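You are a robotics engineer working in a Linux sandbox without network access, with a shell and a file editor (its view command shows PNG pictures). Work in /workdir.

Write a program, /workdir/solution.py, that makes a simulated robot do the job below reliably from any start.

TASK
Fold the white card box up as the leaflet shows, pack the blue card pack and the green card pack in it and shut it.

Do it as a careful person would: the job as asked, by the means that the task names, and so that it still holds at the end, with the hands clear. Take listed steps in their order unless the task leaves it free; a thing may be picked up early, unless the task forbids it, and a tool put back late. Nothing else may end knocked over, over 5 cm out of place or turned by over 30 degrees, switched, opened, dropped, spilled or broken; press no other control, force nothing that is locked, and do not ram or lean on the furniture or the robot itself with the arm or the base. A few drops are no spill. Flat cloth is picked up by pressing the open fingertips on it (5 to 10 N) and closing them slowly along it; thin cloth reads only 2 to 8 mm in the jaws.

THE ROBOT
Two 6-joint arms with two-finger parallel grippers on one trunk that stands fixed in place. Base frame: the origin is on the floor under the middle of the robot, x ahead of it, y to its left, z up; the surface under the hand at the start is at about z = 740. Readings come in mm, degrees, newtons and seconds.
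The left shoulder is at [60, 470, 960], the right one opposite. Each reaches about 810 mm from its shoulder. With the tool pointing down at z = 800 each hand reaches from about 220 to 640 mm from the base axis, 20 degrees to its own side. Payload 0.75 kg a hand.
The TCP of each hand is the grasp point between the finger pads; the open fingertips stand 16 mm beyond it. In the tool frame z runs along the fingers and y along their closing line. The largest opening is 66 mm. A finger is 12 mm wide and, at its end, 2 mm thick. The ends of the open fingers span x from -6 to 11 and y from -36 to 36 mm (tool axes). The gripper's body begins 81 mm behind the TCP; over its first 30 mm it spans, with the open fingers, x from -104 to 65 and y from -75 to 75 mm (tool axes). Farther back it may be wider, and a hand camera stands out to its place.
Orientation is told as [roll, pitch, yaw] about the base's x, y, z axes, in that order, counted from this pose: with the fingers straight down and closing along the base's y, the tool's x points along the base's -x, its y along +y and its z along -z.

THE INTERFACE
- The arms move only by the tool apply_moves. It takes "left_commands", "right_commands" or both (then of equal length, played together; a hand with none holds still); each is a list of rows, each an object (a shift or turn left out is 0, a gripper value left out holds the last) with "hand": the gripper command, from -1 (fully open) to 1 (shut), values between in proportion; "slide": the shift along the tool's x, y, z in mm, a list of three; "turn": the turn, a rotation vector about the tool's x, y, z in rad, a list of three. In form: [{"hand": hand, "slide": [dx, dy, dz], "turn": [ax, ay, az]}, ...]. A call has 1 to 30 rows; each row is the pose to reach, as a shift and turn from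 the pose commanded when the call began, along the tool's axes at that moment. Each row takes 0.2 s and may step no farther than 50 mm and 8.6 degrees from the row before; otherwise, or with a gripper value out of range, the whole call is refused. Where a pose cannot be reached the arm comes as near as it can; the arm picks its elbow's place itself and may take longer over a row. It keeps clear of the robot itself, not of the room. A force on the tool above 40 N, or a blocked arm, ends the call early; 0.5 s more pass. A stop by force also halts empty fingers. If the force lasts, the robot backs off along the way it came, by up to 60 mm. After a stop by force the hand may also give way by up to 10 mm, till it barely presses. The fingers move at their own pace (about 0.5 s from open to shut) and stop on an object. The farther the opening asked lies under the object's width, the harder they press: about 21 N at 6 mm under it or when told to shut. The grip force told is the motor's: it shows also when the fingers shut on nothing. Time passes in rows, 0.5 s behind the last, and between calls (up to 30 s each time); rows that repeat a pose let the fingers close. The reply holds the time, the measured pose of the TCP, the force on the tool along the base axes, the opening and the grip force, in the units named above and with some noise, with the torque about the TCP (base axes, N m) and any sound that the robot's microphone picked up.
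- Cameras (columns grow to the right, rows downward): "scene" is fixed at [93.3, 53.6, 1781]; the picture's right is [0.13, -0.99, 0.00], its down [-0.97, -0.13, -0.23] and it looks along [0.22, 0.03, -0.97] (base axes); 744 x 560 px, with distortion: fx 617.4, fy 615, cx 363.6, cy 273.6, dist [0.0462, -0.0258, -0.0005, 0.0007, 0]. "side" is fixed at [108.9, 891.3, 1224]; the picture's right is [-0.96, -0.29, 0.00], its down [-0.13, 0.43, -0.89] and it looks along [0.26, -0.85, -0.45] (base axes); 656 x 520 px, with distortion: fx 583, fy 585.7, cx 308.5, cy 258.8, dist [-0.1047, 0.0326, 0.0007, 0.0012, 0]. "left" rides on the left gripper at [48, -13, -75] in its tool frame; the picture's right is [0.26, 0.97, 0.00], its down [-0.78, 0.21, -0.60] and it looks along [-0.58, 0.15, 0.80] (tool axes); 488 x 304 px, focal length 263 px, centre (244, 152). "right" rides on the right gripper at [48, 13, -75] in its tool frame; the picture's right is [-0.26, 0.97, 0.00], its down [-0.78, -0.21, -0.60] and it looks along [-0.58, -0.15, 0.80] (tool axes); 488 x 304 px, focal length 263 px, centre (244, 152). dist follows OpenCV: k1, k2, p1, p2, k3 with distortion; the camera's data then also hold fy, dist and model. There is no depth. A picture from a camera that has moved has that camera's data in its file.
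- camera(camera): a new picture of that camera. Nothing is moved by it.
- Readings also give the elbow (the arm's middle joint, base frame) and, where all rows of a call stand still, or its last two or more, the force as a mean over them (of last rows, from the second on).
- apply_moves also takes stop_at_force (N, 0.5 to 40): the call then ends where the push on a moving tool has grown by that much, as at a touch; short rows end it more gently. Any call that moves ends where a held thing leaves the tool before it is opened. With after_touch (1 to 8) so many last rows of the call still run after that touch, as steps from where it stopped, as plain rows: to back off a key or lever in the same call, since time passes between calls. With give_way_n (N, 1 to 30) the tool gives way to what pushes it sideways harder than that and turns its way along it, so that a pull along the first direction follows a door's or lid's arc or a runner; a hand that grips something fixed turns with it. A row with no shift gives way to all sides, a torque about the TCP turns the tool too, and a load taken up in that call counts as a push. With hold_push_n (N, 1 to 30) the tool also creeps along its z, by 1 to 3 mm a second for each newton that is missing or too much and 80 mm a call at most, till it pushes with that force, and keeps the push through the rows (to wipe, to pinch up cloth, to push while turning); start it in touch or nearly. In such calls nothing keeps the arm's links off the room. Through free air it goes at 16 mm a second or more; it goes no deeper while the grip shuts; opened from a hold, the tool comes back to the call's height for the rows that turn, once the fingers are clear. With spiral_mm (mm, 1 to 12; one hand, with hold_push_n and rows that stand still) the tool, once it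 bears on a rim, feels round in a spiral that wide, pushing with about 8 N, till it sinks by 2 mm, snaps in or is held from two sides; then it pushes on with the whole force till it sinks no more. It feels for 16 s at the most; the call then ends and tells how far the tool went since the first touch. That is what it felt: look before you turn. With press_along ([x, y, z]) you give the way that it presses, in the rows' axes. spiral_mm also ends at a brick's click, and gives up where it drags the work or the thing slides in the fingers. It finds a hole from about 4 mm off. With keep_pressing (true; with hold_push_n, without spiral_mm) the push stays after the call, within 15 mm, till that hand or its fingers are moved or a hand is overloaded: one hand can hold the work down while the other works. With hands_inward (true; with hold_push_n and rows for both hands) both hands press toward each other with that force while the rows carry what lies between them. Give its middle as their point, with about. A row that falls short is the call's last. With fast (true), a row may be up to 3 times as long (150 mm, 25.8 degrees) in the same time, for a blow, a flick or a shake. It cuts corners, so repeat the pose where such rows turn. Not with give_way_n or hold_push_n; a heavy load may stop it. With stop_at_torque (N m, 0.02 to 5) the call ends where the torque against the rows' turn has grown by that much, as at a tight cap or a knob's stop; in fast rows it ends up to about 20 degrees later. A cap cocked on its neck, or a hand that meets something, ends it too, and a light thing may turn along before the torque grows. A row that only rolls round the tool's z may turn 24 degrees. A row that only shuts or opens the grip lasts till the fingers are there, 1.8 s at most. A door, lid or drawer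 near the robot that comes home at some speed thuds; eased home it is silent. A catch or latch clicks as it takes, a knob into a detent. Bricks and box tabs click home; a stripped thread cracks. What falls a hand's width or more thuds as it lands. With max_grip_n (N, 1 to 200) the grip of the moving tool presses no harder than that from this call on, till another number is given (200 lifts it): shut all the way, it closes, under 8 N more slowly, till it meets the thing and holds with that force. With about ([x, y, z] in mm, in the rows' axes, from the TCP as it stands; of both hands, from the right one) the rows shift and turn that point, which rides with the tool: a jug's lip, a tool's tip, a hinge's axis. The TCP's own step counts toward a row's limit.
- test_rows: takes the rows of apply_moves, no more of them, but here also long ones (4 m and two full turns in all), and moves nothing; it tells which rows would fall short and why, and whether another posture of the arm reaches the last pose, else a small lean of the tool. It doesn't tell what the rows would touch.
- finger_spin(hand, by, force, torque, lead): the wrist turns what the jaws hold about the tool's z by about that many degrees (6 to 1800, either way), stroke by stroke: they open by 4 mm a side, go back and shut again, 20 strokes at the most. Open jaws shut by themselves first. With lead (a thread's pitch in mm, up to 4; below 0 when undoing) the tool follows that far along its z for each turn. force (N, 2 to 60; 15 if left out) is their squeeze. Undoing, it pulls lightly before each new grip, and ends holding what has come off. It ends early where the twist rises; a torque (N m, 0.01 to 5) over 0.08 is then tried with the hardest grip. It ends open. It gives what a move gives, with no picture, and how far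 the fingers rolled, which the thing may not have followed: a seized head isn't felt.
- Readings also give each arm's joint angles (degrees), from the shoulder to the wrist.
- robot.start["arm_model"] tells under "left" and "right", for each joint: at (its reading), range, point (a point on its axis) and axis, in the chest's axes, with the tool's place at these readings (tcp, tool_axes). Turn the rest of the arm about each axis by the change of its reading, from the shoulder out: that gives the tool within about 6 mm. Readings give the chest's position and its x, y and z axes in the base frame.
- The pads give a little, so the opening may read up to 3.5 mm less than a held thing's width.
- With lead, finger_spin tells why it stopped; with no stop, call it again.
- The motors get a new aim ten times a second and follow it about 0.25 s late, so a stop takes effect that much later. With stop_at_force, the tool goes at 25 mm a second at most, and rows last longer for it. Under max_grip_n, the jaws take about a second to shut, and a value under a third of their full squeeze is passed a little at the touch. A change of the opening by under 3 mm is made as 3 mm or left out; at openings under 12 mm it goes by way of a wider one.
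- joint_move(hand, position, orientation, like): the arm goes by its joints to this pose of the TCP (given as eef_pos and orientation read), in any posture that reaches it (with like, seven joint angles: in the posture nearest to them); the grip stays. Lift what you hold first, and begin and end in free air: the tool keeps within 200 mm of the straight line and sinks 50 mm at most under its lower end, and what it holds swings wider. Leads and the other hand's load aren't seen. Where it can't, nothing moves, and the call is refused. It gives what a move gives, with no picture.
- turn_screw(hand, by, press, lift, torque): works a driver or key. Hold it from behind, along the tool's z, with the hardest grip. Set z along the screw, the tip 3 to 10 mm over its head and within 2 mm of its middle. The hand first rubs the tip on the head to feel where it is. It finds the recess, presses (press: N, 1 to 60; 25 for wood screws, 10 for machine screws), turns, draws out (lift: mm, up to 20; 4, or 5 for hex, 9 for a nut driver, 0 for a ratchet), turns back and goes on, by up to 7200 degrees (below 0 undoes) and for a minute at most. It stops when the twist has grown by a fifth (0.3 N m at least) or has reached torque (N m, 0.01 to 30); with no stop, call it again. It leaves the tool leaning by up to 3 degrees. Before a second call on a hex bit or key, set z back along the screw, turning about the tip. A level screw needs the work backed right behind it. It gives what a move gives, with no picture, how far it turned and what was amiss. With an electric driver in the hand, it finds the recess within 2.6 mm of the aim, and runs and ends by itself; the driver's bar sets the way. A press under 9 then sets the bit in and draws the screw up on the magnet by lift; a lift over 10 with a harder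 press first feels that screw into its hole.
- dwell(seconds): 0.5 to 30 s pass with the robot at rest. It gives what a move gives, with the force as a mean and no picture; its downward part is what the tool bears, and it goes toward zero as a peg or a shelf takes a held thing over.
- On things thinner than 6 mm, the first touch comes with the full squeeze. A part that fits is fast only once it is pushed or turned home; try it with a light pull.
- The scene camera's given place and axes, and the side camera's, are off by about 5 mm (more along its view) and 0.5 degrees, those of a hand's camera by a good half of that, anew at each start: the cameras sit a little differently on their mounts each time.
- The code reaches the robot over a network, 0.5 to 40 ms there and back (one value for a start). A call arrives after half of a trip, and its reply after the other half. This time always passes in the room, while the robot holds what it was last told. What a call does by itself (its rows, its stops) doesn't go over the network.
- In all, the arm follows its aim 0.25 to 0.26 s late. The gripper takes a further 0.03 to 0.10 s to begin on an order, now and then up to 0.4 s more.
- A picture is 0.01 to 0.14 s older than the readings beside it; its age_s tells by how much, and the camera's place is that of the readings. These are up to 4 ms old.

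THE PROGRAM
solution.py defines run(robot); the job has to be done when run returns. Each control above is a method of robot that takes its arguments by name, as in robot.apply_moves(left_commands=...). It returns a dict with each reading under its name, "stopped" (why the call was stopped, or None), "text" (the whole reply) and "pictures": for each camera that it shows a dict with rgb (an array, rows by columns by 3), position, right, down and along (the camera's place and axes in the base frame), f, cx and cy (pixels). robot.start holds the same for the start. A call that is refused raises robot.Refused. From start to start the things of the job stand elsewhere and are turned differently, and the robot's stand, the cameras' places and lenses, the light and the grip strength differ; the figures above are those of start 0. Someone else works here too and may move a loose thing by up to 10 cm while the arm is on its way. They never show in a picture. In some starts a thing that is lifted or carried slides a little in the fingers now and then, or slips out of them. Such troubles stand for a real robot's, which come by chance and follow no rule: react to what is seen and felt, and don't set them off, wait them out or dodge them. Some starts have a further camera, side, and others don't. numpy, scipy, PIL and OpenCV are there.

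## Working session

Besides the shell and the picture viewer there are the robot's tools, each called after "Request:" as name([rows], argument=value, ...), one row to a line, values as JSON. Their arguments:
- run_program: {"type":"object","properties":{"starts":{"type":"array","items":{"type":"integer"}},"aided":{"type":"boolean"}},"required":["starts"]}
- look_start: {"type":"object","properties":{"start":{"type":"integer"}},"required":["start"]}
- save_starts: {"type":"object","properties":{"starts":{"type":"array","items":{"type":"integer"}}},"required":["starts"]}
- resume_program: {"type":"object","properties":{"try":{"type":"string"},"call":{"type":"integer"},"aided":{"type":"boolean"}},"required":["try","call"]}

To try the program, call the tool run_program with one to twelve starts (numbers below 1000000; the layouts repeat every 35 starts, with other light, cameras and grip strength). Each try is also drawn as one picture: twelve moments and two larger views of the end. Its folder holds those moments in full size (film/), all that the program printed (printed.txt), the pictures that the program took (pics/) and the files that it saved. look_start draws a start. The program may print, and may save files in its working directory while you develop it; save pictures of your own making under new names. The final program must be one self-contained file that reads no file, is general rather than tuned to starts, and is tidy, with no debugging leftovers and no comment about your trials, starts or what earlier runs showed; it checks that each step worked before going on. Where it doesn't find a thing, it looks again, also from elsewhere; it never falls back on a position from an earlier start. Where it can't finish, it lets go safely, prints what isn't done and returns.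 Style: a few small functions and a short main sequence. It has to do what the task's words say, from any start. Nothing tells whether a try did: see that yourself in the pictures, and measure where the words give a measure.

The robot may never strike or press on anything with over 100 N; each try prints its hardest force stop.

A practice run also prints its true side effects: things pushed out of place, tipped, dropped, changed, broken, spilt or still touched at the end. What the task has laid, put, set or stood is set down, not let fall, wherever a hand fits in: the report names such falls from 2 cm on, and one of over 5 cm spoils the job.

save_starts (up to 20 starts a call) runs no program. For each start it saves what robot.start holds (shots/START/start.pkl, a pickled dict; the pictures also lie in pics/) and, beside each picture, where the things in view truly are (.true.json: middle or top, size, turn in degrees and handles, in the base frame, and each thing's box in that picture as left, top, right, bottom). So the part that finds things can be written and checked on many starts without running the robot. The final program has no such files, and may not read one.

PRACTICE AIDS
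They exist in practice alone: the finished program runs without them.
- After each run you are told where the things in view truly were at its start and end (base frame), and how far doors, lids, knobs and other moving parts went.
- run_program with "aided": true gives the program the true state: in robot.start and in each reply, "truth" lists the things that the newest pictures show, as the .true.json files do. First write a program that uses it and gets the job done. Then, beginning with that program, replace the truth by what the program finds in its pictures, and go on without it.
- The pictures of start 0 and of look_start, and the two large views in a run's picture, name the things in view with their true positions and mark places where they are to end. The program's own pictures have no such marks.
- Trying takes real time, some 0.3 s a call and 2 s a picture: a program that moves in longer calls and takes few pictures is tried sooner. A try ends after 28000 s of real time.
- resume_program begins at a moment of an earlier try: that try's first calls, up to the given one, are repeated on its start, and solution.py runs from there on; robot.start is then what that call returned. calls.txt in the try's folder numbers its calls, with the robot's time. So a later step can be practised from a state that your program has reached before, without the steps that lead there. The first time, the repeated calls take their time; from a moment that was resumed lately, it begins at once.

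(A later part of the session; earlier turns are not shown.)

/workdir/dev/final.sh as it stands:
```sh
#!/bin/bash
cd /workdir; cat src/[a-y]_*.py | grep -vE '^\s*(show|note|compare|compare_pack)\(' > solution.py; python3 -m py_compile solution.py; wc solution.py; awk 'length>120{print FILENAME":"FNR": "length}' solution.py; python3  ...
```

```bash
cd /workdir && dev/log.sh 147 'flap|under|lifted|held|over|observe|RETRY|FAIL|!!|end' 415 999 | head -50; dev/final.sh
```

```text
===== runs/065_start147
424 [356.9 -9.9 -0.4] err[-0.6 -1.4 -0.4] B:0 flap:18/21
RETRY None ['back', 'lid']
431 [ 359.6 -186.5 -7.1] err[1.1 0.1 0.1]
435 lifted R[73.3 -9.5 76.5] e[ 0.5 0.5 -2.1] F[ 3 2 -4] w2 | box[ 357 -192 764] -7 t15 SF=90 eFF=90 eNF=90 eFB=92 eNB=94 F=90 rim=94 in=85 B=2 lid=-2 wF=89 flap=21
437 under L[ 18.7 305.4 9.2] e[-1.3 0.4 0.2] F[-2 1 2] w24 R[ 85.8 -11.3 32. ] e[-0.6 -1.3 -0. ] F[-3 -3 20] w2 | box[ 357 -193 742] -7 t0 wN=90 flap=25
440 held L[ 18.6 305.5 9. ] e[-1.4 0.5 0. ] F[-3 1 1] w24 | SN=90 flap=32
441 flap L[ 11.8 290.6 21. ] e[-8.2 -6.4 -3. ] F[ 1 1 -4] w24 | flap=54
442 flap L[ 16.6 272.8 35.9] e[-3.4 -3.3 -0. ] F[ 0 3 -3] w24 | flap=89
443 flap L[ 16.5 252.8 36. ] e[-3.5 -5.2 1.7] F[-2 4 1] w24 | flap=115
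448 [ 357.7 -187.3 -7.1] err[0.1 1.2 0.1] flap:68
455 [358.9 -15.3 0.4] err[ 0.4 -1.8 0.4]
459 lifted R[ 73.7 -10.6 75.6] e[ 0.9 -0.6 -3. ] F[ 4 4 -4] w2 | box[357 -21 765] 1 t15 flap=68
461 under L[ 21. 258.2 9.3] e[1. 1.2 0.3] F[-2 2 2] w24 R[ 88.4 -15.2 30.5] e[ 2. -5.2 -1.5] F[-5 -7 21] w2 | box[361 -26 741] 1 t0 B=8
465 over L[ 18.1 217.6 102.1] e[-1.9 -0.8 -0.6] F[ 0 0 -3] w24 | box[358 -20 741] 0 t0 B=36 lid=3
466 over L[ 20.4 119.8 169.6] e[0.4 1. 1.2] F[-1 2 -1] w24 | B=71 lid=7
467 over L[ 20.9 68.5 172.4] e[ 0.9 0.3 -0.4] F[-2 3 1] w24 | B=88
468 spun L[ 1.3 84.4 100.1] e[1.3 1.1 1.4] F[0 1 1] w21 | B=86
469 lid L[-0.2 61.8 73.1] e[-0.2 -0.2 -0.3] F[-2 5 2] w59 R[ 0.2 -77.5 26.1] e[ 0.2 1.5 -1.9] F[-1 -4 1] w66 | box[358 -17 741] 0 t0 B=90 lid=45
471 lid over L[-0.5 54.2 62.9] e[-0.5 -0.4 -0.8] F[-2 5 3] w59 | lid=62
472 right up R[ 18.8 -75.3 137.1] e[-1.2 1.1 0.2] F[-2 -2 1] w40 L[-0.5 53.2 63.3] e[-0.5 -1.4 -0.4] F[-2 1 2] w59 | box[358 -19 741] 0 t0
473 tuck R[ 20.6 -74.4 106.8] e[ 0.6 -0.2 0.6] F[0 0 2] w40 L[-0.4 53.9 63. ] e[-0.4 -1.1 -1.5] F[-1 0 1] w59 | 
474 tuck R[ 20.7 -65.9 100. ] e[ 0.7 -0.7 1.2] F[-2 -4 2] w40 L[-0.5 52.6 63.9] e[-0.5 -2.4 -0.6] F[2 0 1] w59 | flap=85
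475 tuck R[ 20.3 -52.3 96.9] e[0.3 1. 1.1] F[-3 -6 1] w40 L[-0.7 52.8 63.8] e[-0.7 -2.2 -0.7] F[-1 3 2] w59 | flap=117
476 tuck R[ 17.1 -56.2 86.2] e[-2.9 3.6 1.5] F[ 0 -2 1] w40 L[ 0.1 51.2 59.2] e[ 0.1 -0.6 1.5] F[-3 7 9] w60 | lid=66
477 tuck R[ 16.7 -60.3 71.4] e[-3.3 3.6 1.3] F[ 1 -2 1] w40 L[ 1.6 48.8 53.4] e[ 1.6 -0.9 2.2] F[-3 9 10] w61 | box[359 -22 741] 1 t0 lid=72 flap=120
478 released R[ 20.4 -84.5 116.1] e[ 0.6 -0.6 1.1] F[ 1 1 -3] w40 | lid=78 flap=98
479 down R[ 20. -44.7 67.7] e[0. 1.1 1.3] F[0 0 2] w40 | lid=89 flap=91
480 press R[ 19. -45.8 66.3] e[-1. -0. -0.2] F[1 1 2] w40 | B=88 lid=91 flap=89
482 pressed R[ 19. -45.9 66.2] e[-1. -0.1 -0.3] F[1 1 2] w40 | 
485 [358.5 -19. 1.6] err[-0.1 -0.5 0.6] eFB:83 B:92 lid:90 flap:61/88
487 end | 
checkpoints 486 least fit 0.91
 1372  8327 63882 solution.py
python3.13: No module named pyflakes
```

View /workdir/runs/065_start147/film.png

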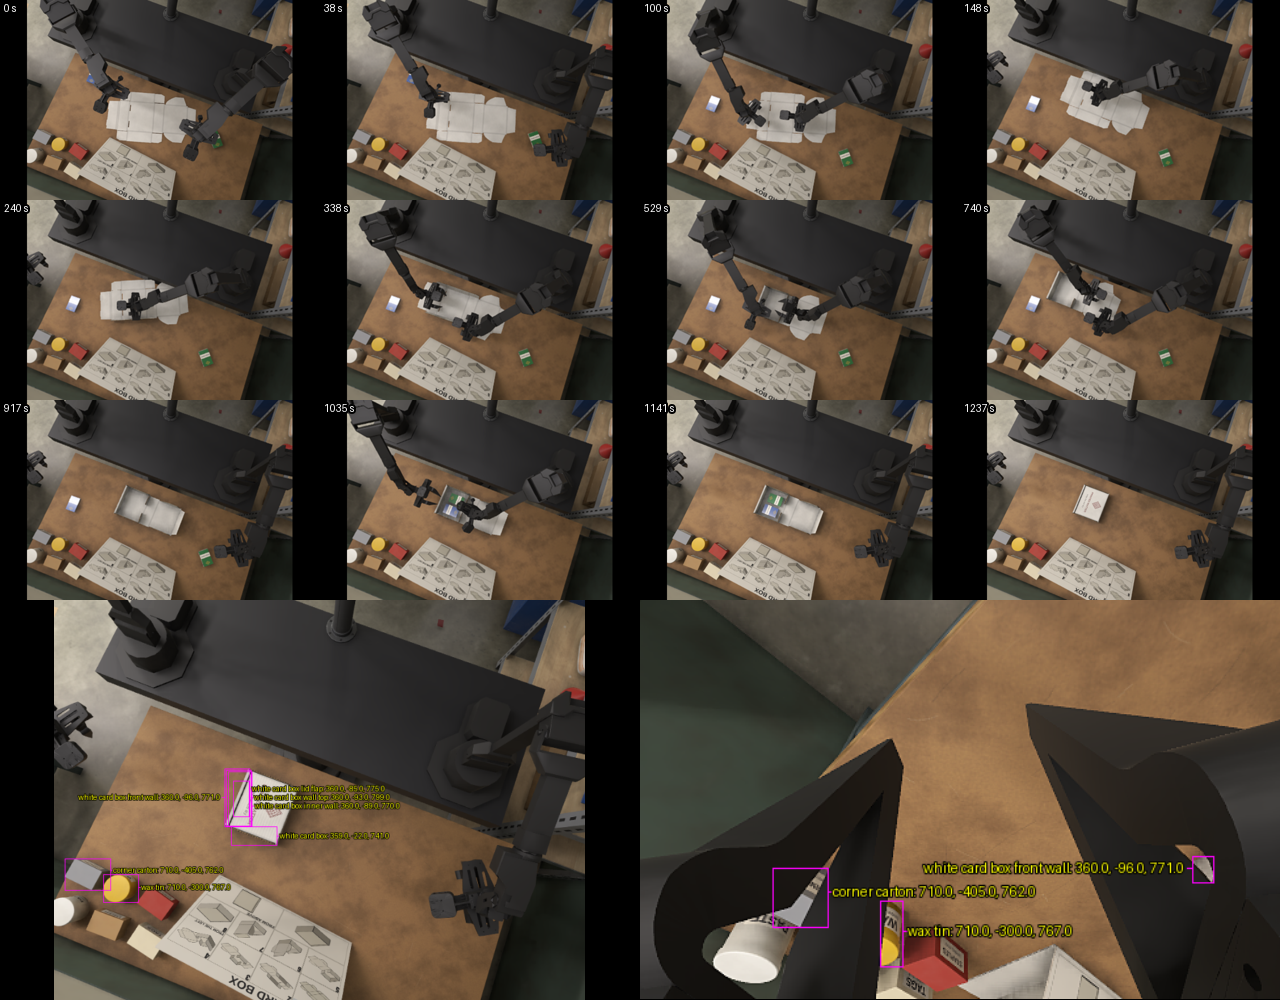

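Request:
run_program(starts=[200,201,202,203,204,205,206,207,208,209,210,211])

```text
start 200: the program ran to its end; ended at 1041 s after 395 calls; force stops 0; side effects: none; picture: runs/066_start200/film.png
truly, at the start (base frame, mm): white card box middle [424.0, 20.0, 741.0], turned -7.0 degrees; blue card pack middle [359.0, -289.0, 748.0], turned 161.0 degrees; white card box inside top [424.0, 21.0, 743.0], turned -7.0 degrees; green card pack middle [515.0, 509.0, 748.0], turned 31.0 degrees; white card box left front ear middle [297.0, -66.0, 741.0], turned to -0.0 degrees (shut 90.0, open 0.0); white card box wall top middle [407.0, -115.0, 741.0], turned to -0.0 degrees (shut 90.0, open 0.0); white card box inner wall middle [403.0, -147.0, 741.0], turned to -0.0 degrees (shut 90.0, open 0.0); white card box front wall middle [411.0, -83.0, 741.0], turned to -0.0 degrees (shut 90.0, open 0.0); white card box left side middle [309.0, 34.0, 741.0], turned to -0.0 degrees (shut 90.0, open 0.0); white card box left lid wing middle [346.0, 235.0, 741.0], turned to 0.0 degrees (shut 90.0, open 0.0); white card box right front ear middle [526.0, -94.0, 741.0], turned to -0.0 degrees (shut 90.0, open 0.0); white card box lid middle [448.0, 219.0, 741.0], turned to -0.0 degrees (shut 90.0, open 0.0); white card box left back ear middle [321.0, 133.0, 741.0], turned to 0.0 degrees (shut 90.0, open 0.0); white card box lid flap middle [460.0, 312.0, 741.0], turned to 0.0 degrees (shut 90.0, open 0.0); white card box right side middle [539.0, 5.0, 741.0], turned to -0.0 degrees (shut 90.0, open 0.0); white card box back wall middle [436.0, 122.0, 741.0], turned to -0.0 degrees (shut 90.0, open 0.0)
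truly, at the end (base frame, mm): green card pack middle [324.0, -12.0, 751.0], turned -89.0 degrees; white card box wall top middle [356.0, -87.0, 799.0], turned to 93.9 degrees (shut 90.0, open 0.0); white card box front wall middle [356.0, -90.0, 771.0], turned to 89.5 degrees (shut 90.0, open 0.0); corner carton middle [760.0, -455.0, 762.0], turned -94.0 degrees; white card box inner wall middle [356.0, -83.0, 770.0], turned to 85.4 degrees (shut 90.0, open 0.0); white card box lid flap middle [356.0, -78.0, 776.0], turned to 88.1 degrees (shut 90.0, open 0.0); wax tin middle [760.0, -350.0, 767.0], turned -79.0 degrees
truly, parts that move: white card box left front ear turns from 90 (shut) to 0 (open) degrees: -0 at the start, -5.6 to 172 on the way, 89.6 at the end; white card box wall top turns from 90 (shut) to 0 (open) degrees: -0 at the start, -0.1 to 97 on the way, 93.9 at the end; white card box inner wall turns from 90 (shut) to 0 (open) degrees: -0 at the start, -0.1 to 110.2 on the way, 85.4 at the end; white card box front wall turns from 90 (shut) to 0 (open) degrees: -0 at the start, -0 to 90.7 on the way, 89.5 at the end; white card box left side turns from 90 (shut) to 0 (open) degrees: -0 at the start, -0 to 137.4 on the way, 89.7 at the end; white card box left lid wing turns from 90 (shut) to 0 (open) degrees: 0 at the start, 0 to 149.9 on the way, 89.2 at the end; white card box right front ear turns from 90 (shut) to 0 (open) degrees: -0 at the start, -5.2 to 170.3 on the way, 89.6 at the end; white card box lid turns from 90 (shut) to 0 (open) degrees: -0 at the start, -2.1 to 91 on the way, 91 at the end
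The box is folded, packed and shut.

start 201: the program ran to its end; ended at 1040 s after 400 calls; force stops 0; side effects: none; picture: runs/066_start201/film.png
truly, at the start (base frame, mm): white card box middle [298.0, -1.0, 741.0], turned 28.0 degrees; blue card pack middle [500.0, -257.0, 748.0], turned 64.0 degrees; white card box inside top [297.0, 1.0, 743.0], turned 28.0 degrees; green card pack middle [431.0, 521.0, 748.0], turned -130.0 degrees; white card box front wall middle [346.0, -92.0, 741.0], turned to -0.0 degrees (shut 90.0, open 0.0); white card box left side middle [195.0, -55.0, 741.0], turned to 0.0 degrees (shut 90.0, open 0.0); white card box left front ear middle [243.0, -143.0, 741.0], turned to -0.0 degrees (shut 90.0, open 0.0); white card box wall top middle [361.0, -121.0, 741.0], turned to -0.0 degrees (shut 90.0, open 0.0); white card box inner wall middle [376.0, -149.0, 741.0], turned to -0.0 degrees (shut 90.0, open 0.0); white card box right back ear middle [353.0, 142.0, 741.0], turned to 0.0 degrees (shut 90.0, open 0.0); white card box back wall middle [249.0, 90.0, 741.0], turned to -0.0 degrees (shut 90.0, open 0.0); white card box right lid wing middle [293.0, 229.0, 741.0], turned to 0.0 degrees (shut 90.0, open 0.0); white card box right side middle [400.0, 53.0, 741.0], turned to -0.0 degrees (shut 90.0, open 0.0); white card box left back ear middle [149.0, 33.0, 741.0], turned to 0.0 degrees (shut 90.0, open 0.0); white card box right front ear middle [447.0, -35.0, 741.0], turned to -0.0 degrees (shut 90.0, open 0.0); white card box lid middle [203.0, 177.0, 741.0], turned to -0.0 degrees (shut 90.0, open 0.0)
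truly, at the end (base frame, mm): green card pack middle [322.0, -10.0, 751.0], turned 90.0 degrees; corner carton middle [660.0, -455.0, 762.0], turned -94.0 degrees; wax tin middle [660.0, -350.0, 767.0], turned -79.0 degrees; chalk tub middle [740.0, 530.0, 777.0], turned -96.0 degrees; staple carton middle [660.0, -240.0, 762.0], turned -103.0 degrees; white card box wall top middle [354.0, -87.0, 799.0], turned to 93.9 degrees (shut 90.0, open 0.0); white card box front wall middle [354.0, -90.0, 771.0], turned to 89.5 degrees (shut 90.0, open 0.0); paste tub middle [760.0, -450.0, 777.0], turned -82.0 degrees; white card box inner wall middle [354.0, -83.0, 770.0], turned to 85.3 degrees (shut 90.0, open 0.0); eyelet carton middle [760.0, -340.0, 762.0], turned -88.0 degrees
truly, parts that move: white card box front wall turns from 90 (shut) to 0 (open) degrees: -0 at the start, -0 to 90.7 on the way, 89.5 at the end; white card box left side turns from 90 (shut) to 0 (open) degrees: 0 at the start, 0 to 138.1 on the way, 89.7 at the end; white card box left front ear turns from 90 (shut) to 0 (open) degrees: -0 at the start, -6.8 to 172 on the way, 89.6 at the end; white card box wall top turns from 90 (shut) to 0 (open) degrees: -0 at the start, -0.1 to 96.7 on the way, 93.9 at the end; white card box inner wall turns from 90 (shut) to 0 (open) degrees: -0 at the start, -0.2 to 110.4 on the way, 85.3 at the end; white card box right back ear turns from 90 (shut) to 0 (open) degrees: 0 at the start, -6.1 to 172 on the way, 92.8 at the end; white card box back wall turns from 90 (shut) to 0 (open) degrees: -0 at the start, -0.9 to 90.5 on the way, 88.7 at the end; white card box right lid wing turns from 90 (shut) to 0 (open) degrees: 0 at the start, 0 to 149.7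 on the way, 89.1 at the end
The box is folded, packed and shut.

start 202: the program ran to its end; ended at 1025 s after 393 calls; force stops 0; side effects: none; picture: runs/066_start202/film.png
truly, at the start (base frame, mm): white card box middle [386.0, 5.0, 741.0], turned 27.0 degrees; blue card pack middle [431.0, -319.0, 748.0], turned 172.0 degrees; white card box inside top [386.0, 7.0, 743.0], turned 27.0 degrees; green card pack middle [298.0, 470.0, 748.0], turned 76.0 degrees; white card box right lid wing middle [385.0, 235.0, 741.0], turned to 0.0 degrees (shut 90.0, open 0.0); white card box lid middle [294.0, 184.0, 741.0], turned to -0.0 degrees (shut 90.0, open 0.0); white card box lid flap middle [251.0, 267.0, 741.0], turned to 0.0 degrees (shut 90.0, open 0.0); white card box right back ear middle [443.0, 147.0, 741.0], turned to 0.0 degrees (shut 90.0, open 0.0); white card box back wall middle [339.0, 97.0, 741.0], turned to -0.0 degrees (shut 90.0, open 0.0); white card box left lid wing middle [200.0, 139.0, 741.0], turned to 0.0 degrees (shut 90.0, open 0.0); white card box left side middle [284.0, -48.0, 741.0], turned to -0.0 degrees (shut 90.0, open 0.0); white card box left front ear middle [330.0, -137.0, 741.0], turned to -0.0 degrees (shut 90.0, open 0.0); white card box left back ear middle [238.0, 41.0, 741.0], turned to 0.0 degrees (shut 90.0, open 0.0); white card box right side middle [489.0, 58.0, 741.0], turned to -0.0 degrees (shut 90.0, open 0.0); white card box front wall middle [434.0, -86.0, 741.0], turned to -0.0 degrees (shut 90.0, open 0.0); white card box wall top middle [449.0, -115.0, 741.0], turned to -0.0 degrees (shut 90.0, open 0.0)
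truly, at the end (base frame, mm): green card pack middle [322.0, 0.0, 751.0], turned 91.0 degrees; white card box wall top middle [356.0, -84.0, 799.0], turned to 93.8 degrees (shut 90.0, open 0.0); corner carton middle [760.0, -455.0, 762.0], turned -94.0 degrees; white card box front wall middle [356.0, -88.0, 771.0], turned to 89.5 degrees (shut 90.0, open 0.0); white card box inner wall middle [356.0, -81.0, 770.0], turned to 85.4 degrees (shut 90.0, open 0.0); white card box lid flap middle [356.0, -76.0, 774.0], turned to 87.4 degrees (shut 90.0, open 0.0); wax tin middle [760.0, -350.0, 767.0], turned -79.0 degrees
truly, parts that move: white card box right lid wing turns from 90 (shut) to 0 (open) degrees: 0 at the start, 0 to 150.6 on the way, 89.7 at the end; white card box lid turns from 90 (shut) to 0 (open) degrees: -0 at the start, -2.2 to 91.9 on the way, 91.9 at the end; white card box lid flap turns from 90 (shut) to 0 (open) degrees: 0 at the start, 0 to 116.4 on the way, 87.4 at the end; white card box right back ear turns from 90 (shut) to 0 (open) degrees: 0 at the start, -6 to 172 on the way, 91.8 at the end; white card box back wall turns from 90 (shut) to 0 (open) degrees: -0 at the start, -1.2 to 90.5 on the way, 88.3 at the end; white card box left lid wing turns from 90 (shut) to 0 (open) degrees: 0 at the start, 0 to 148.3 on the way, 88.2 at the end; white card box left side turns from 90 (shut) to 0 (open) degrees: -0 at the start, -0 to 138.3 on the way, 89.7 at the end; white card box left front ear turns from 90 (shut) to 0 (open) degrees: -0 at the start, -7.2 to 172 on the way, 89.6 at the end
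The box is folded, packed and shut.

start 203: the program ran to its end; ended at 1052 s after 402 calls; force stops 0; side effects: none; picture: runs/066_start203/film.png
truly, at the start (base frame, mm): white card box middle [335.0, 94.0, 741.0], turned -27.0 degrees; blue card pack middle [290.0, -232.0, 748.0], turned -81.0 degrees; white card box inside top [335.0, 96.0, 743.0], turned -27.0 degrees; green card pack middle [303.0, 487.0, 748.0], turned -45.0 degrees; white card box left lid wing middle [336.0, 324.0, 741.0], turned to 0.0 degrees (shut 90.0, open 0.0); white card box left back ear middle [278.0, 236.0, 741.0], turned to 0.0 degrees (shut 90.0, open 0.0); white card box lid middle [427.0, 273.0, 741.0], turned to -0.0 degrees (shut 90.0, open 0.0); white card box back wall middle [382.0, 186.0, 741.0], turned to -0.0 degrees (shut 90.0, open 0.0); white card box right front ear middle [391.0, -48.0, 741.0], turned to -0.0 degrees (shut 90.0, open 0.0); white card box lid flap middle [470.0, 356.0, 741.0], turned to 0.0 degrees (shut 90.0, open 0.0); white card box wall top middle [272.0, -26.0, 741.0], turned to -0.0 degrees (shut 90.0, open 0.0); white card box front wall middle [287.0, 3.0, 741.0], turned to -0.0 degrees (shut 90.0, open 0.0); white card box inner wall middle [258.0, -55.0, 741.0], turned to -0.0 degrees (shut 90.0, open 0.0); white card box left side middle [232.0, 147.0, 741.0], turned to -0.0 degrees (shut 90.0, open 0.0); white card box right side middle [437.0, 41.0, 741.0], turned to -0.0 degrees (shut 90.0, open 0.0); white card box right lid wing middle [521.0, 229.0, 741.0], turned to 0.0 degrees (shut 90.0, open 0.0)
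truly, at the end (base frame, mm): green card pack middle [324.0, -6.0, 751.0], turned -89.0 degrees; corner carton middle [660.0, -405.0, 762.0], turned -94.0 degrees; wax tin middle [660.0, -300.0, 767.0], turned -79.0 degrees; chalk tub middle [740.0, 580.0, 777.0], turned -96.0 degrees; white card box wall top middle [356.0, -83.0, 799.0], turned to 94.0 degrees (shut 90.0, open 0.0); paste tub middle [760.0, -400.0, 777.0], turned -82.0 degrees; white card box front wall middle [356.0, -86.0, 771.0], turned to 89.5 degrees (shut 90.0, open 0.0); white card box inner wall middle [356.0, -79.0, 770.0], turned to 85.3 degrees (shut 90.0, open 0.0); staple carton middle [660.0, -190.0, 762.0], turned -103.0 degrees
truly, parts that move: white card box left lid wing turns from 90 (shut) to 0 (open) degrees: 0 at the start, 0 to 149 on the way, 88.6 at the end; white card box left back ear turns from 90 (shut) to 0 (open) degrees: 0 at the start, -8 to 172 on the way, 92.7 at the end; white card box lid turns from 90 (shut) to 0 (open) degrees: -0 at the start, -2.2 to 92 on the way, 92 at the end; white card box back wall turns from 90 (shut) to 0 (open) degrees: -0 at the start, -0.8 to 90.5 on the way, 88.4 at the end; white card box right front ear turns from 90 (shut) to 0 (open) degrees: -0 at the start, -7 to 169 on the way, 89.6 at the end; white card box lid flap turns from 90 (shut) to 0 (open) degrees: 0 at the start, 0 to 118.2 on the way, 87.3 at the end; white card box wall top turns from 90 (shut) to 0 (open) degrees: -0 at the start, -0.1 to 96.8 on the way, 94 at the end; white card box front wall turns from 90 (shut) to 0 (open) degrees: -0 at the start, -0 to 90.7 on the way, 89.5 at the end
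The box is folded, packed and shut.

start 204: the program ran to its end; ended at 1065 s after 405 calls; force stops 0; side effects: none; picture: runs/066_start204/film.png
truly, at the start (base frame, mm): white card box middle [421.0, 105.0, 741.0], turned 4.0 degrees; blue card pack middle [430.0, -198.0, 748.0], turned 147.0 degrees; white card box inside top [421.0, 106.0, 743.0], turned 4.0 degrees; green card pack middle [326.0, 471.0, 748.0], turned 99.0 degrees; white card box lid middle [407.0, 305.0, 741.0], turned to -0.0 degrees (shut 90.0, open 0.0); white card box right lid wing middle [510.0, 316.0, 741.0], turned to 0.0 degrees (shut 90.0, open 0.0); white card box lid flap middle [400.0, 398.0, 741.0], turned to 0.0 degrees (shut 90.0, open 0.0); white card box back wall middle [414.0, 208.0, 741.0], turned to -0.0 degrees (shut 90.0, open 0.0); white card box left lid wing middle [303.0, 301.0, 741.0], turned to 0.0 degrees (shut 90.0, open 0.0); white card box right back ear middle [529.0, 213.0, 741.0], turned to 0.0 degrees (shut 90.0, open 0.0); white card box left back ear middle [299.0, 196.0, 741.0], turned to 0.0 degrees (shut 90.0, open 0.0); white card box left front ear middle [313.0, -4.0, 741.0], turned to -0.0 degrees (shut 90.0, open 0.0); leaflet middle [703.0, 224.0, 873.0], turned -82.0 degrees; white card box right side middle [537.0, 113.0, 741.0], turned to -0.0 degrees (shut 90.0, open 0.0); white card box wall top middle [431.0, -31.0, 741.0], turned to -0.0 degrees (shut 90.0, open 0.0); white card box left side middle [306.0, 96.0, 741.0], turned to -0.0 degrees (shut 90.0, open 0.0)
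truly, at the end (base frame, mm): green card pack middle [319.0, -2.0, 751.0], turned 90.0 degrees; white card box wall top middle [350.0, -83.0, 799.0], turned to 93.9 degrees (shut 90.0, open 0.0); white card box front wall middle [350.0, -87.0, 771.0], turned to 89.5 degrees (shut 90.0, open 0.0); corner carton middle [760.0, -405.0, 762.0], turned -94.0 degrees; white card box inner wall middle [350.0, -79.0, 770.0], turned to 85.4 degrees (shut 90.0, open 0.0); white card box lid flap middle [350.0, -75.0, 776.0], turned to 88.3 degrees (shut 90.0, open 0.0)
truly, parts that move: white card box lid turns from 90 (shut) to 0 (open) degrees: -0 at the start, -0.2 to 90.6 on the way, 90.6 at the end; white card box right lid wing turns from 90 (shut) to 0 (open) degrees: 0 at the start, 0 to 151.4 on the way, 90.3 at the end; white card box lid flap turns from 90 (shut) to 0 (open) degrees: 0 at the start, 0 to 117.5 on the way, 88.3 at the end; white card box back wall turns from 90 (shut) to 0 (open) degrees: -0 at the start, -1.3 to 90.5 on the way, 89.4 at the end; white card box left lid wing turns from 90 (shut) to 0 (open) degrees: 0 at the start, 0 to 149.4 on the way, 88.9 at the end; white card box right back ear turns from 90 (shut) to 0 (open) degrees: 0 at the start, -7 to 172 on the way, 93.1 at the end; white card box left back ear turns from 90 (shut) to 0 (open) degrees: 0 at the start, -7 to 172 on the way, 93.8 at the end; white card box left front ear turns from 90 (shut) to 0 (open) degrees: -0 at the start, -7 to 172 on the way, 89.6 at the end
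The box is folded, packed and shut.

start 205: the program ran to its end; ended at 1033 s after 396 calls; force stops 0; side effects: none; picture: runs/066_start205/film.png
truly, at the start (base frame, mm): white card box middle [399.0, 61.0, 741.0], turned -9.0 degrees; blue card pack middle [515.0, -297.0, 748.0], turned -113.0 degrees; white card box inside top [399.0, 62.0, 743.0], turned -9.0 degrees; green card pack middle [406.0, 477.0, 748.0], turned 170.0 degrees; white card box left front ear middle [269.0, -20.0, 741.0], turned to -0.0 degrees (shut 90.0, open 0.0); white card box wall top middle [378.0, -73.0, 741.0], turned to -0.0 degrees (shut 90.0, open 0.0); white card box front wall middle [383.0, -41.0, 741.0], turned to -0.0 degrees (shut 90.0, open 0.0); white card box inner wall middle [373.0, -105.0, 741.0], turned to -0.0 degrees (shut 90.0, open 0.0); white card box left side middle [285.0, 79.0, 741.0], turned to -0.0 degrees (shut 90.0, open 0.0); white card box lid middle [431.0, 260.0, 741.0], turned to -0.0 degrees (shut 90.0, open 0.0); white card box left lid wing middle [329.0, 279.0, 741.0], turned to 0.0 degrees (shut 90.0, open 0.0); white card box back wall middle [415.0, 163.0, 741.0], turned to -0.0 degrees (shut 90.0, open 0.0); white card box lid flap middle [446.0, 352.0, 741.0], turned to 0.0 degrees (shut 90.0, open 0.0); white card box left back ear middle [301.0, 178.0, 741.0], turned to 0.0 degrees (shut 90.0, open 0.0); white card box right lid wing middle [534.0, 246.0, 741.0], turned to 0.0 degrees (shut 90.0, open 0.0); white card box right front ear middle [497.0, -56.0, 741.0], turned to -0.0 degrees (shut 90.0, open 0.0)
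truly, at the end (base frame, mm): green card pack middle [316.0, 5.0, 751.0], turned 91.0 degrees; corner carton middle [710.0, -455.0, 762.0], turned -94.0 degrees; wax tin middle [710.0, -350.0, 767.0], turned -79.0 degrees; white card box wall top middle [347.0, -77.0, 799.0], turned to 94.0 degrees (shut 90.0, open 0.0); white card box front wall middle [347.0, -80.0, 771.0], turned to 89.5 degrees (shut 90.0, open 0.0); white card box inner wall middle [347.0, -73.0, 770.0], turned to 85.3 degrees (shut 90.0, open 0.0); white card box lid flap middle [347.0, -68.0, 775.0], turned to 87.6 degrees (shut 90.0, open 0.0); staple carton middle [710.0, -240.0, 762.0], turned -103.0 degrees
truly, parts that move: white card box left front ear turns from 90 (shut) to 0 (open) degrees: -0 at the start, -8.6 to 172 on the way, 89.6 at the end; white card box wall top turns from 90 (shut) to 0 (open) degrees: -0 at the start, -0.1 to 94.9 on the way, 94 at the end; white card box front wall turns from 90 (shut) to 0 (open) degrees: -0 at the start, -0 to 90.7 on the way, 89.5 at the end; white card box inner wall turns from 90 (shut) to 0 (open) degrees: -0 at the start, -0.1 to 109.4 on the way, 85.3 at the end; white card box left side turns from 90 (shut) to 0 (open) degrees: -0 at the start, -0 to 138.9 on the way, 89.7 at the end; white card box lid turns from 90 (shut) to 0 (open) degrees: -0 at the start, -2.2 to 91.4 on the way, 91.4 at the end; white card box left lid wing turns from 90 (shut) to 0 (open) degrees: 0 at the start, 0 to 148.4 on the way, 88.3 at the end; white card box back wall turns from 90 (shut) to 0 (open) degrees: -0 at the start, -1.4 to 90.5 on the way, 88.1 at the end
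The box is folded, packed and shut.

start 206: the program ran to its end; ended at 1047 s after 396 calls; force stops 0; side effects: none; picture: runs/066_start206/film.png
truly, at the start (base frame, mm): white card box middle [386.0, 207.0, 741.0], turned -28.0 degrees; blue card pack middle [504.0, -190.0, 748.0], turned -83.0 degrees; white card box inside top [387.0, 208.0, 743.0], turned -28.0 degrees; green card pack middle [313.0, 468.0, 748.0], turned -105.0 degrees; white card box inner wall middle [308.0, 59.0, 741.0], turned to -0.0 degrees (shut 90.0, open 0.0); white card box wall top middle [323.0, 87.0, 741.0], turned to -0.0 degrees (shut 90.0, open 0.0); white card box front wall middle [338.0, 115.0, 741.0], turned to -0.0 degrees (shut 90.0, open 0.0); white card box right front ear middle [442.0, 64.0, 741.0], turned to -0.0 degrees (shut 90.0, open 0.0); white card box left front ear middle [237.0, 172.0, 741.0], turned to -0.0 degrees (shut 90.0, open 0.0); white card box right side middle [488.0, 153.0, 741.0], turned to -0.0 degrees (shut 90.0, open 0.0); white card box left lid wing middle [390.0, 436.0, 741.0], turned to 0.0 degrees (shut 90.0, open 0.0); white card box left side middle [284.0, 261.0, 741.0], turned to -0.0 degrees (shut 90.0, open 0.0); white card box left back ear middle [331.0, 349.0, 741.0], turned to 0.0 degrees (shut 90.0, open 0.0); white card box lid middle [480.0, 385.0, 741.0], turned to -0.0 degrees (shut 90.0, open 0.0); white card box lid flap middle [523.0, 468.0, 741.0], turned to 0.0 degrees (shut 90.0, open 0.0); white card box back wall middle [434.0, 298.0, 741.0], turned to -0.0 degrees (shut 90.0, open 0.0)
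truly, at the end (base frame, mm): green card pack middle [318.0, -4.0, 751.0], turned -90.0 degrees; white card box wall top middle [350.0, -85.0, 799.0], turned to 93.6 degrees (shut 90.0, open 0.0); white card box front wall middle [350.0, -88.0, 771.0], turned to 89.5 degrees (shut 90.0, open 0.0); white card box inner wall middle [350.0, -81.0, 770.0], turned to 85.7 degrees (shut 90.0, open 0.0); white card box lid flap middle [350.0, -77.0, 775.0], turned to 87.9 degrees (shut 90.0, open 0.0); corner carton middle [760.0, -355.0, 762.0], turned -94.0 degrees
truly, parts that move: white card box inner wall turns from 90 (shut) to 0 (open) degrees: -0 at the start, -0.1 to 111.2 on the way, 85.7 at the end; white card box wall top turns from 90 (shut) to 0 (open) degrees: -0 at the start, -0.1 to 94.1 on the way, 93.6 at the end; white card box front wall turns from 90 (shut) to 0 (open) degrees: -0 at the start, -0 to 90.6 on the way, 89.5 at the end; white card box right front ear turns from 90 (shut) to 0 (open) degrees: -0 at the start, -6.9 to 168.3 on the way, 89.6 at the end; white card box left front ear turns from 90 (shut) to 0 (open) degrees: -0 at the start, -6.5 to 172 on the way, 89.6 at the end; white card box right side turns from 90 (shut) to 0 (open) degrees: -0 at the start, -0 to 138.1 on the way, 89.6 at the end; white card box left lid wing turns from 90 (shut) to 0 (open) degrees: 0 at the start, 0 to 150 on the way, 89.3 at the end; white card box left side turns from 90 (shut) to 0 (open) degrees: -0 at the start, -0 to 137.9 on the way, 89.6 at the end
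The box is folded, packed and shut.

start 207: the program ran to its end; ended at 1013 s after 385 calls; force stops 0; side effects: none; picture: runs/066_start207/film.png
truly, at the start (base frame, mm): white card box middle [345.0, 41.0, 741.0], turned 2.0 degrees; blue card pack middle [427.0, -232.0, 748.0], turned -13.0 degrees; white card box inside top [345.0, 43.0, 743.0], turned 2.0 degrees; green card pack middle [368.0, 496.0, 748.0], turned 152.0 degrees; white card box wall top middle [351.0, -94.0, 741.0], turned to -0.0 degrees (shut 90.0, open 0.0); white card box front wall middle [349.0, -62.0, 741.0], turned to -0.0 degrees (shut 90.0, open 0.0); white card box inner wall middle [352.0, -126.0, 741.0], turned to -0.0 degrees (shut 90.0, open 0.0); white card box left front ear middle [234.0, -63.0, 741.0], turned to -0.0 degrees (shut 90.0, open 0.0); white card box right front ear middle [465.0, -54.0, 741.0], turned to -0.0 degrees (shut 90.0, open 0.0); white card box left side middle [230.0, 37.0, 741.0], turned to -0.0 degrees (shut 90.0, open 0.0); white card box right side middle [461.0, 46.0, 741.0], turned to -0.0 degrees (shut 90.0, open 0.0); white card box lid middle [338.0, 242.0, 741.0], turned to -0.0 degrees (shut 90.0, open 0.0); white card box back wall middle [342.0, 144.0, 741.0], turned to -0.0 degrees (shut 90.0, open 0.0); white card box right lid wing middle [441.0, 250.0, 741.0], turned to 0.0 degrees (shut 90.0, open 0.0); white card box right back ear middle [457.0, 146.0, 741.0], turned to 0.0 degrees (shut 90.0, open 0.0); white card box left lid wing middle [234.0, 242.0, 741.0], turned to 0.0 degrees (shut 90.0, open 0.0)
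truly, at the end (base frame, mm): white card box middle [342.0, -16.0, 741.0], turned 0.0 degrees; green card pack middle [311.0, -7.0, 751.0], turned 90.0 degrees; corner carton middle [660.0, -455.0, 762.0], turned -94.0 degrees; wax tin middle [660.0, -350.0, 767.0], turned -79.0 degrees; chalk tub middle [740.0, 530.0, 777.0], turned -96.0 degrees; white card box wall top middle [342.0, -87.0, 799.0], turned to 93.9 degrees (shut 90.0, open 0.0); staple carton middle [660.0, -240.0, 762.0], turned -103.0 degrees; white card box front wall middle [342.0, -90.0, 771.0], turned to 89.5 degrees (shut 90.0, open 0.0); white card box inner wall middle [342.0, -83.0, 770.0], turned to 85.4 degrees (shut 90.0, open 0.0); paste tub middle [760.0, -450.0, 777.0], turned -82.0 degrees; white card box lid flap middle [342.0, -78.0, 776.0], turned to 88.1 degrees (shut 90.0, open 0.0)
truly, parts that move: white card box wall top turns from 90 (shut) to 0 (open) degrees: -0 at the start, -0.1 to 95.7 on the way, 93.9 at the end; white card box front wall turns from 90 (shut) to 0 (open) degrees: -0 at the start, -0 to 90.7 on the way, 89.5 at the end; white card box inner wall turns from 90 (shut) to 0 (open) degrees: -0 at the start, -0 to 110.1 on the way, 85.4 at the end; white card box left front ear turns from 90 (shut) to 0 (open) degrees: -0 at the start, -7.5 to 172 on the way, 89.6 at the end; white card box right front ear turns from 90 (shut) to 0 (open) degrees: -0 at the start, -7.5 to 172 on the way, 89.6 at the end; white card box left side turns from 90 (shut) to 0 (open) degrees: -0 at the start, -0 to 138.4 on the way, 89.7 at the end; white card box right side turns from 90 (shut) to 0 (open) degrees: -0 at the start, -0 to 138.4 on the way, 89.7 at the end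; white card box lid turns from 90 (shut) to 0 (open) degrees: -0 at the start, -2.2 to 90.9 on the way, 90.9 at the end
The box is folded, packed and shut.

start 208: the program ran to its end; ended at 1031 s after 387 calls; force stops 0; side effects: none; picture: runs/066_start208/film.png
truly, at the start (base frame, mm): white card box middle [396.0, 67.0, 741.0], turned 10.0 degrees; blue card pack middle [338.0, -229.0, 748.0], turned -69.0 degrees; white card box inside top [396.0, 68.0, 743.0], turned 10.0 degrees; green card pack middle [316.0, 559.0, 748.0], turned -130.0 degrees; white card box left front ear middle [300.0, -52.0, 741.0], turned to -0.0 degrees (shut 90.0, open 0.0); white card box left side middle [282.0, 47.0, 741.0], turned to -0.0 degrees (shut 90.0, open 0.0); white card box lid middle [361.0, 265.0, 741.0], turned to -0.0 degrees (shut 90.0, open 0.0); white card box lid flap middle [344.0, 357.0, 741.0], turned to 0.0 degrees (shut 90.0, open 0.0); white card box front wall middle [414.0, -35.0, 741.0], turned to -0.0 degrees (shut 90.0, open 0.0); white card box wall top middle [420.0, -67.0, 741.0], turned to -0.0 degrees (shut 90.0, open 0.0); white card box left lid wing middle [258.0, 250.0, 741.0], turned to 0.0 degrees (shut 90.0, open 0.0); white card box right lid wing middle [462.0, 286.0, 741.0], turned to 0.0 degrees (shut 90.0, open 0.0); white card box inner wall middle [425.0, -98.0, 741.0], turned to -0.0 degrees (shut 90.0, open 0.0); white card box back wall middle [378.0, 168.0, 741.0], turned to -0.0 degrees (shut 90.0, open 0.0); white card box left back ear middle [265.0, 145.0, 741.0], turned to 0.0 degrees (shut 90.0, open 0.0); white card box right back ear middle [492.0, 186.0, 741.0], turned to 0.0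 degrees (shut 90.0, open 0.0)
truly, at the end (base frame, mm): green card pack middle [323.0, -1.0, 751.0], turned 91.0 degrees; corner carton middle [710.0, -405.0, 762.0], turned -94.0 degrees; wax tin middle [710.0, -300.0, 767.0], turned -79.0 degrees; white card box wall top middle [357.0, -79.0, 799.0], turned to 93.3 degrees (shut 90.0, open 0.0); white card box front wall middle [357.0, -83.0, 771.0], turned to 89.5 degrees (shut 90.0, open 0.0); white card box inner wall middle [357.0, -76.0, 770.0], turned to 85.9 degrees (shut 90.0, open 0.0); white card box lid flap middle [356.0, -71.0, 775.0], turned to 87.9 degrees (shut 90.0, open 0.0); chalk tub middle [790.0, 580.0, 777.0], turned -96.0 degrees
truly, parts that move: white card box left front ear turns from 90 (shut) to 0 (open) degrees: -0 at the start, -5.9 to 172 on the way, 89.6 at the end; white card box left side turns from 90 (shut) to 0 (open) degrees: -0 at the start, -0 to 137.6 on the way, 89.6 at the end; white card box lid turns from 90 (shut) to 0 (open) degrees: -0 at the start, -2.2 to 91 on the way, 91 at the end; white card box lid flap turns from 90 (shut) to 0 (open) degrees: 0 at the start, 0 to 116.3 on the way, 87.9 at the end; white card box front wall turns from 90 (shut) to 0 (open) degrees: -0 at the start, -0 to 90.7 on the way, 89.5 at the end; white card box wall top turns from 90 (shut) to 0 (open) degrees: -0 at the start, -0.1 to 93.5 on the way, 93.3 at the end; white card box left lid wing turns from 90 (shut) to 0 (open) degrees: 0 at the start, 0 to 151.5 on the way, 90.2 at the end; white card box right lid wing turns from 90 (shut) to 0 (open) degrees: 0 at the start, 0 to 149 on the way, 88.7 at the end
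The box is folded, packed and shut.

start 209: the program ran to its end; ended at 691 s after 265 calls; force stops 3, the hardest at 41 N; side effects: none; picture: runs/066_start209/film.png
truly, at the start (base frame, mm): white card box middle [400.0, 32.0, 741.0], turned 18.0 degrees; blue card pack middle [364.0, -252.0, 748.0], turned 95.0 degrees; white card box inside top [399.0, 34.0, 743.0], turned 18.0 degrees; green card pack middle [346.0, 419.0, 748.0], turned -106.0 degrees; white card box lid middle [337.0, 223.0, 741.0], turned to -0.0 degrees (shut 90.0, open 0.0); white card box right lid wing middle [434.0, 259.0, 741.0], turned to 0.0 degrees (shut 90.0, open 0.0); white card box back wall middle [368.0, 130.0, 741.0], turned to -0.0 degrees (shut 90.0, open 0.0); white card box lid flap middle [307.0, 312.0, 741.0], turned to -0.0 degrees (shut 90.0, open 0.0); white card box left lid wing middle [237.0, 194.0, 741.0], turned to 0.0 degrees (shut 90.0, open 0.0); white card box right back ear middle [478.0, 164.0, 741.0], turned to 0.0 degrees (shut 90.0, open 0.0); white card box left front ear middle [322.0, -99.0, 741.0], turned to -0.0 degrees (shut 90.0, open 0.0); white card box left back ear middle [259.0, 91.0, 741.0], turned to 0.0 degrees (shut 90.0, open 0.0); white card box left side middle [290.0, -4.0, 741.0], turned to -0.0 degrees (shut 90.0, open 0.0); white card box right side middle [510.0, 69.0, 741.0], turned to -0.0 degrees (shut 90.0, open 0.0); white card box front wall middle [432.0, -66.0, 741.0], turned to -0.0 degrees (shut 90.0, open 0.0); white card box wall top middle [443.0, -96.0, 741.0], turned to -0.0 degrees (shut 90.0, open 0.0)
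truly, at the end (base frame, mm): white card box middle [364.0, -7.0, 742.0], turned 6.0 degrees; blue card pack middle [480.0, -341.0, 748.0], turned 95.0 degrees; white card box inside top [363.0, -5.0, 743.0], turned 6.0 degrees; green card pack middle [339.0, 524.0, 748.0], turned -105.0 degrees; white card box lid flap middle [334.0, 286.0, 742.0], turned to 0.0 degrees (shut 90.0, open 0.0); white card box right lid wing middle [446.0, 207.0, 742.0], turned to 0.1 degrees (shut 90.0, open 0.0); white card box lid middle [343.0, 193.0, 741.0], turned to 0.0 degrees (shut 90.0, open 0.0); white card box wall top middle [375.0, -116.0, 791.0], turned to 39.9 degrees (shut 90.0, open 0.0); white card box inner wall middle [372.0, -89.0, 803.0], turned to 69.1 degrees (shut 90.0, open 0.0); white card box left lid wing middle [240.0, 186.0, 742.0], turned to 0.2 degrees (shut 90.0, open 0.0); white card box front wall middle [373.0, -99.0, 764.0], turned to 52.0 degrees (shut 90.0, open 0.0); white card box left front ear middle [310.0, -84.0, 774.0], turned to 88.7 degrees (shut 90.0, open 0.0); white card box right front ear middle [433.0, -73.0, 775.0], turned to 86.2 degrees (shut 90.0, open 0.0); wax tin middle [760.0, -350.0, 767.0], turned -79.0 degrees
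truly, parts that move: white card box lid turns from 90 (shut) to 0 (open) degrees: -0 at the start, -0 to 0.1 on the way, 0 at the end; white card box right lid wing turns from 90 (shut) to 0 (open) degrees: 0 at the start, 0 to 0.1 on the way, 0.1 at the end; white card box back wall turns from 90 (shut) to 0 (open) degrees: -0 at the start, -0.8 to 1 on the way, -0 at the end; white card box lid flap turns from 90 (shut) to 0 (open) degrees: -0 at the start, -0 to -0 on the way, 0 at the end; white card box left lid wing turns from 90 (shut) to 0 (open) degrees: 0 at the start, 0 to 0.2 on the way, 0.2 at the end; white card box right back ear turns from 90 (shut) to 0 (open) degrees: 0 at the start, -2.1 to 170.4 on the way, 74.1 at the end; white card box left front ear turns from 90 (shut) to 0 (open) degrees: -0 at the start, -9.7 to 172 on the way, 88.7 at the end; white card box left back ear turns from 90 (shut) to 0 (open) degrees: 0 at the start, -9.7 to 172 on the way, 85.5 at the end
Stopped (stopped in row 3 (right hand): the force on the tool passed its limit at 41 N (the readings are from after the stop); the commanded pose is now the measured one). Not done: roll the front in and lock it; square the back ears; raise the back; lay the lid open; fold the far wing in; fold the near wing in; fold the flap in; pack the blue pack; pack the green pack; shut the lid

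start 210: the program ran to its end; ended at 1019 s after 388 calls; force stops 0; side effects: none; picture: runs/066_start210/film.png
truly, at the start (base frame, mm): white card box middle [316.0, 9.0, 741.0], turned -10.0 degrees; blue card pack middle [341.0, -277.0, 748.0], turned 79.0 degrees; white card box inside top [316.0, 11.0, 743.0], turned -10.0 degrees; green card pack middle [415.0, 431.0, 748.0], turned -54.0 degrees; white card box lid middle [349.0, 208.0, 741.0], turned to -0.0 degrees (shut 90.0, open 0.0); white card box right lid wing middle [452.0, 194.0, 741.0], turned to 0.0 degrees (shut 90.0, open 0.0); white card box front wall middle [298.0, -93.0, 741.0], turned to -0.0 degrees (shut 90.0, open 0.0); white card box wall top middle [293.0, -125.0, 741.0], turned to -0.0 degrees (shut 90.0, open 0.0); white card box right front ear middle [413.0, -109.0, 741.0], turned to -0.0 degrees (shut 90.0, open 0.0); white card box back wall middle [333.0, 111.0, 741.0], turned to -0.0 degrees (shut 90.0, open 0.0); white card box inner wall middle [288.0, -156.0, 741.0], turned to -0.0 degrees (shut 90.0, open 0.0); white card box lid flap middle [365.0, 300.0, 741.0], turned to 0.0 degrees (shut 90.0, open 0.0); white card box right back ear middle [446.0, 89.0, 741.0], turned to 0.0 degrees (shut 90.0, open 0.0); white card box right side middle [430.0, -10.0, 741.0], turned to -0.0 degrees (shut 90.0, open 0.0); leaflet middle [614.0, 183.0, 873.0], turned -92.0 degrees; white card box left lid wing middle [247.0, 228.0, 741.0], turned to 0.0 degrees (shut 90.0, open 0.0)
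truly, at the end (base frame, mm): green card pack middle [317.0, 7.0, 751.0], turned -90.0 degrees; corner carton middle [660.0, -455.0, 762.0], turned -94.0 degrees; wax tin middle [660.0, -350.0, 767.0], turned -79.0 degrees; staple carton middle [660.0, -240.0, 762.0], turned -103.0 degrees; chalk tub middle [740.0, 530.0, 777.0], turned -96.0 degrees; white card box wall top middle [351.0, -76.0, 800.0], turned to 86.1 degrees (shut 90.0, open 0.0); paste tub middle [760.0, -450.0, 777.0], turned -82.0 degrees; white card box front wall middle [351.0, -80.0, 771.0], turned to 89.5 degrees (shut 90.0, open 0.0); white card box inner wall middle [351.0, -73.0, 771.0], turned to 93.2 degrees (shut 90.0, open 0.0); white card box lid flap middle [351.0, -68.0, 779.0], turned to 89.1 degrees (shut 90.0, open 0.0); leaflet middle [614.0, 183.0, 873.0], turned -92.0 degrees; eyelet carton middle [760.0, -340.0, 762.0], turned -88.0 degrees
truly, parts that move: white card box lid turns from 90 (shut) to 0 (open) degrees: -0 at the start, -2.2 to 90.4 on the way, 90.4 at the end; white card box right lid wing turns from 90 (shut) to 0 (open) degrees: 0 at the start, 0 to 150.8 on the way, 89.9 at the end; white card box front wall turns from 90 (shut) to 0 (open) degrees: -0 at the start, -0 to 90.7 on the way, 89.5 at the end; white card box wall top turns from 90 (shut) to 0 (open) degrees: -0 at the start, -0.1 to 86.2 on the way, 86.1 at the end; white card box right front ear turns from 90 (shut) to 0 (open) degrees: -0 at the start, -6.1 to 169.1 on the way, 89.6 at the end; white card box back wall turns from 90 (shut) to 0 (open) degrees: -0 at the start, -0.1 to 90.5 on the way, 89.8 at the end; white card box inner wall turns from 90 (shut) to 0 (open) degrees: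 -0 at the start, -0.1 to 113.9 on the way, 93.2 at the end; white card box lid flap turns from 90 (shut) to 0 (open) degrees: 0 at the start, 0 to 117.9 on the way, 89.1 at the end
The box is folded, packed and shut.

start 211: the program ran to its end; ended at 1019 s after 390 calls; force stops 0; side effects: none; picture: runs/066_start211/film.png
truly, at the start (base frame, mm): white card box middle [292.0, 60.0, 741.0], turned -18.0 degrees; blue card pack middle [404.0, -283.0, 748.0], turned 70.0 degrees; white card box inside top [293.0, 62.0, 743.0], turned -18.0 degrees; green card pack middle [479.0, 382.0, 748.0], turned 104.0 degrees; white card box right front ear middle [372.0, -70.0, 741.0], turned to -0.0 degrees (shut 90.0, open 0.0); white card box lid flap middle [381.0, 341.0, 741.0], turned to 0.0 degrees (shut 90.0, open 0.0); white card box right lid wing middle [453.0, 224.0, 741.0], turned to 0.0 degrees (shut 90.0, open 0.0); white card box lid middle [353.0, 252.0, 741.0], turned to -0.0 degrees (shut 90.0, open 0.0); white card box front wall middle [261.0, -39.0, 741.0], turned to -0.0 degrees (shut 90.0, open 0.0); white card box wall top middle [251.0, -69.0, 741.0], turned to -0.0 degrees (shut 90.0, open 0.0); white card box inner wall middle [242.0, -100.0, 741.0], turned to -0.0 degrees (shut 90.0, open 0.0); white card box right side middle [403.0, 25.0, 741.0], turned to -0.0 degrees (shut 90.0, open 0.0); white card box right back ear middle [433.0, 121.0, 741.0], turned to 0.0 degrees (shut 90.0, open 0.0); white card box back wall middle [323.0, 158.0, 741.0], turned to -0.0 degrees (shut 90.0, open 0.0); white card box left lid wing middle [255.0, 286.0, 741.0], turned to 0.0 degrees (shut 90.0, open 0.0); leaflet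 middle [630.0, 91.0, 873.0], turned -95.0 degrees
truly, at the end (base frame, mm): white card box middle [360.0, -14.0, 741.0], turned 0.0 degrees; green card pack middle [327.0, -8.0, 751.0], turned 90.0 degrees; corner carton middle [660.0, -455.0, 762.0], turned -94.0 degrees; wax tin middle [660.0, -350.0, 767.0], turned -79.0 degrees; staple carton middle [660.0, -240.0, 762.0], turned -103.0 degrees; white card box wall top middle [359.0, -85.0, 799.0], turned to 91.0 degrees (shut 90.0, open 0.0); paste tub middle [760.0, -450.0, 777.0], turned -82.0 degrees; white card box front wall middle [359.0, -89.0, 771.0], turned to 89.5 degrees (shut 90.0, open 0.0); white card box right front ear middle [417.0, -86.0, 771.0], turned to 89.6 degrees (shut 90.0, open 0.0); white card box inner wall middle [359.0, -82.0, 771.0], turned to 88.3 degrees (shut 90.0, open 0.0); white card box lid flap middle [359.0, -77.0, 776.0], turned to 88.1 degrees (shut 90.0, open 0.0); eyelet carton middle [760.0, -340.0, 762.0], turned -88.0 degrees
truly, parts that move: white card box right front ear turns from 90 (shut) to 0 (open) degrees: -0 at the start, -7.8 to 172 on the way, 89.6 at the end; white card box lid flap turns from 90 (shut) to 0 (open) degrees: 0 at the start, 0 to 117.7 on the way, 88.1 at the end; white card box right lid wing turns from 90 (shut) to 0 (open) degrees: 0 at the start, 0 to 153.6 on the way, 91.5 at the end; white card box lid turns from 90 (shut) to 0 (open) degrees: -0 at the start, -2.2 to 91.4 on the way, 91.4 at the end; white card box front wall turns from 90 (shut) to 0 (open) degrees: -0 at the start, -0 to 90.7 on the way, 89.5 at the end; white card box wall top turns from 90 (shut) to 0 (open) degrees: -0 at the start, -0.1 to 91.2 on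 the way, 91 at the end; white card box inner wall turns from 90 (shut) to 0 (open) degrees: -0 at the start, -0.1 to 110.6 on the way, 88.3 at the end; white card box right side turns from 90 (shut) to 0 (open) degrees: -0 at the start, -0 to 138.6 on the way, 89.9 at the end
The box is folded, packed and shut.
```

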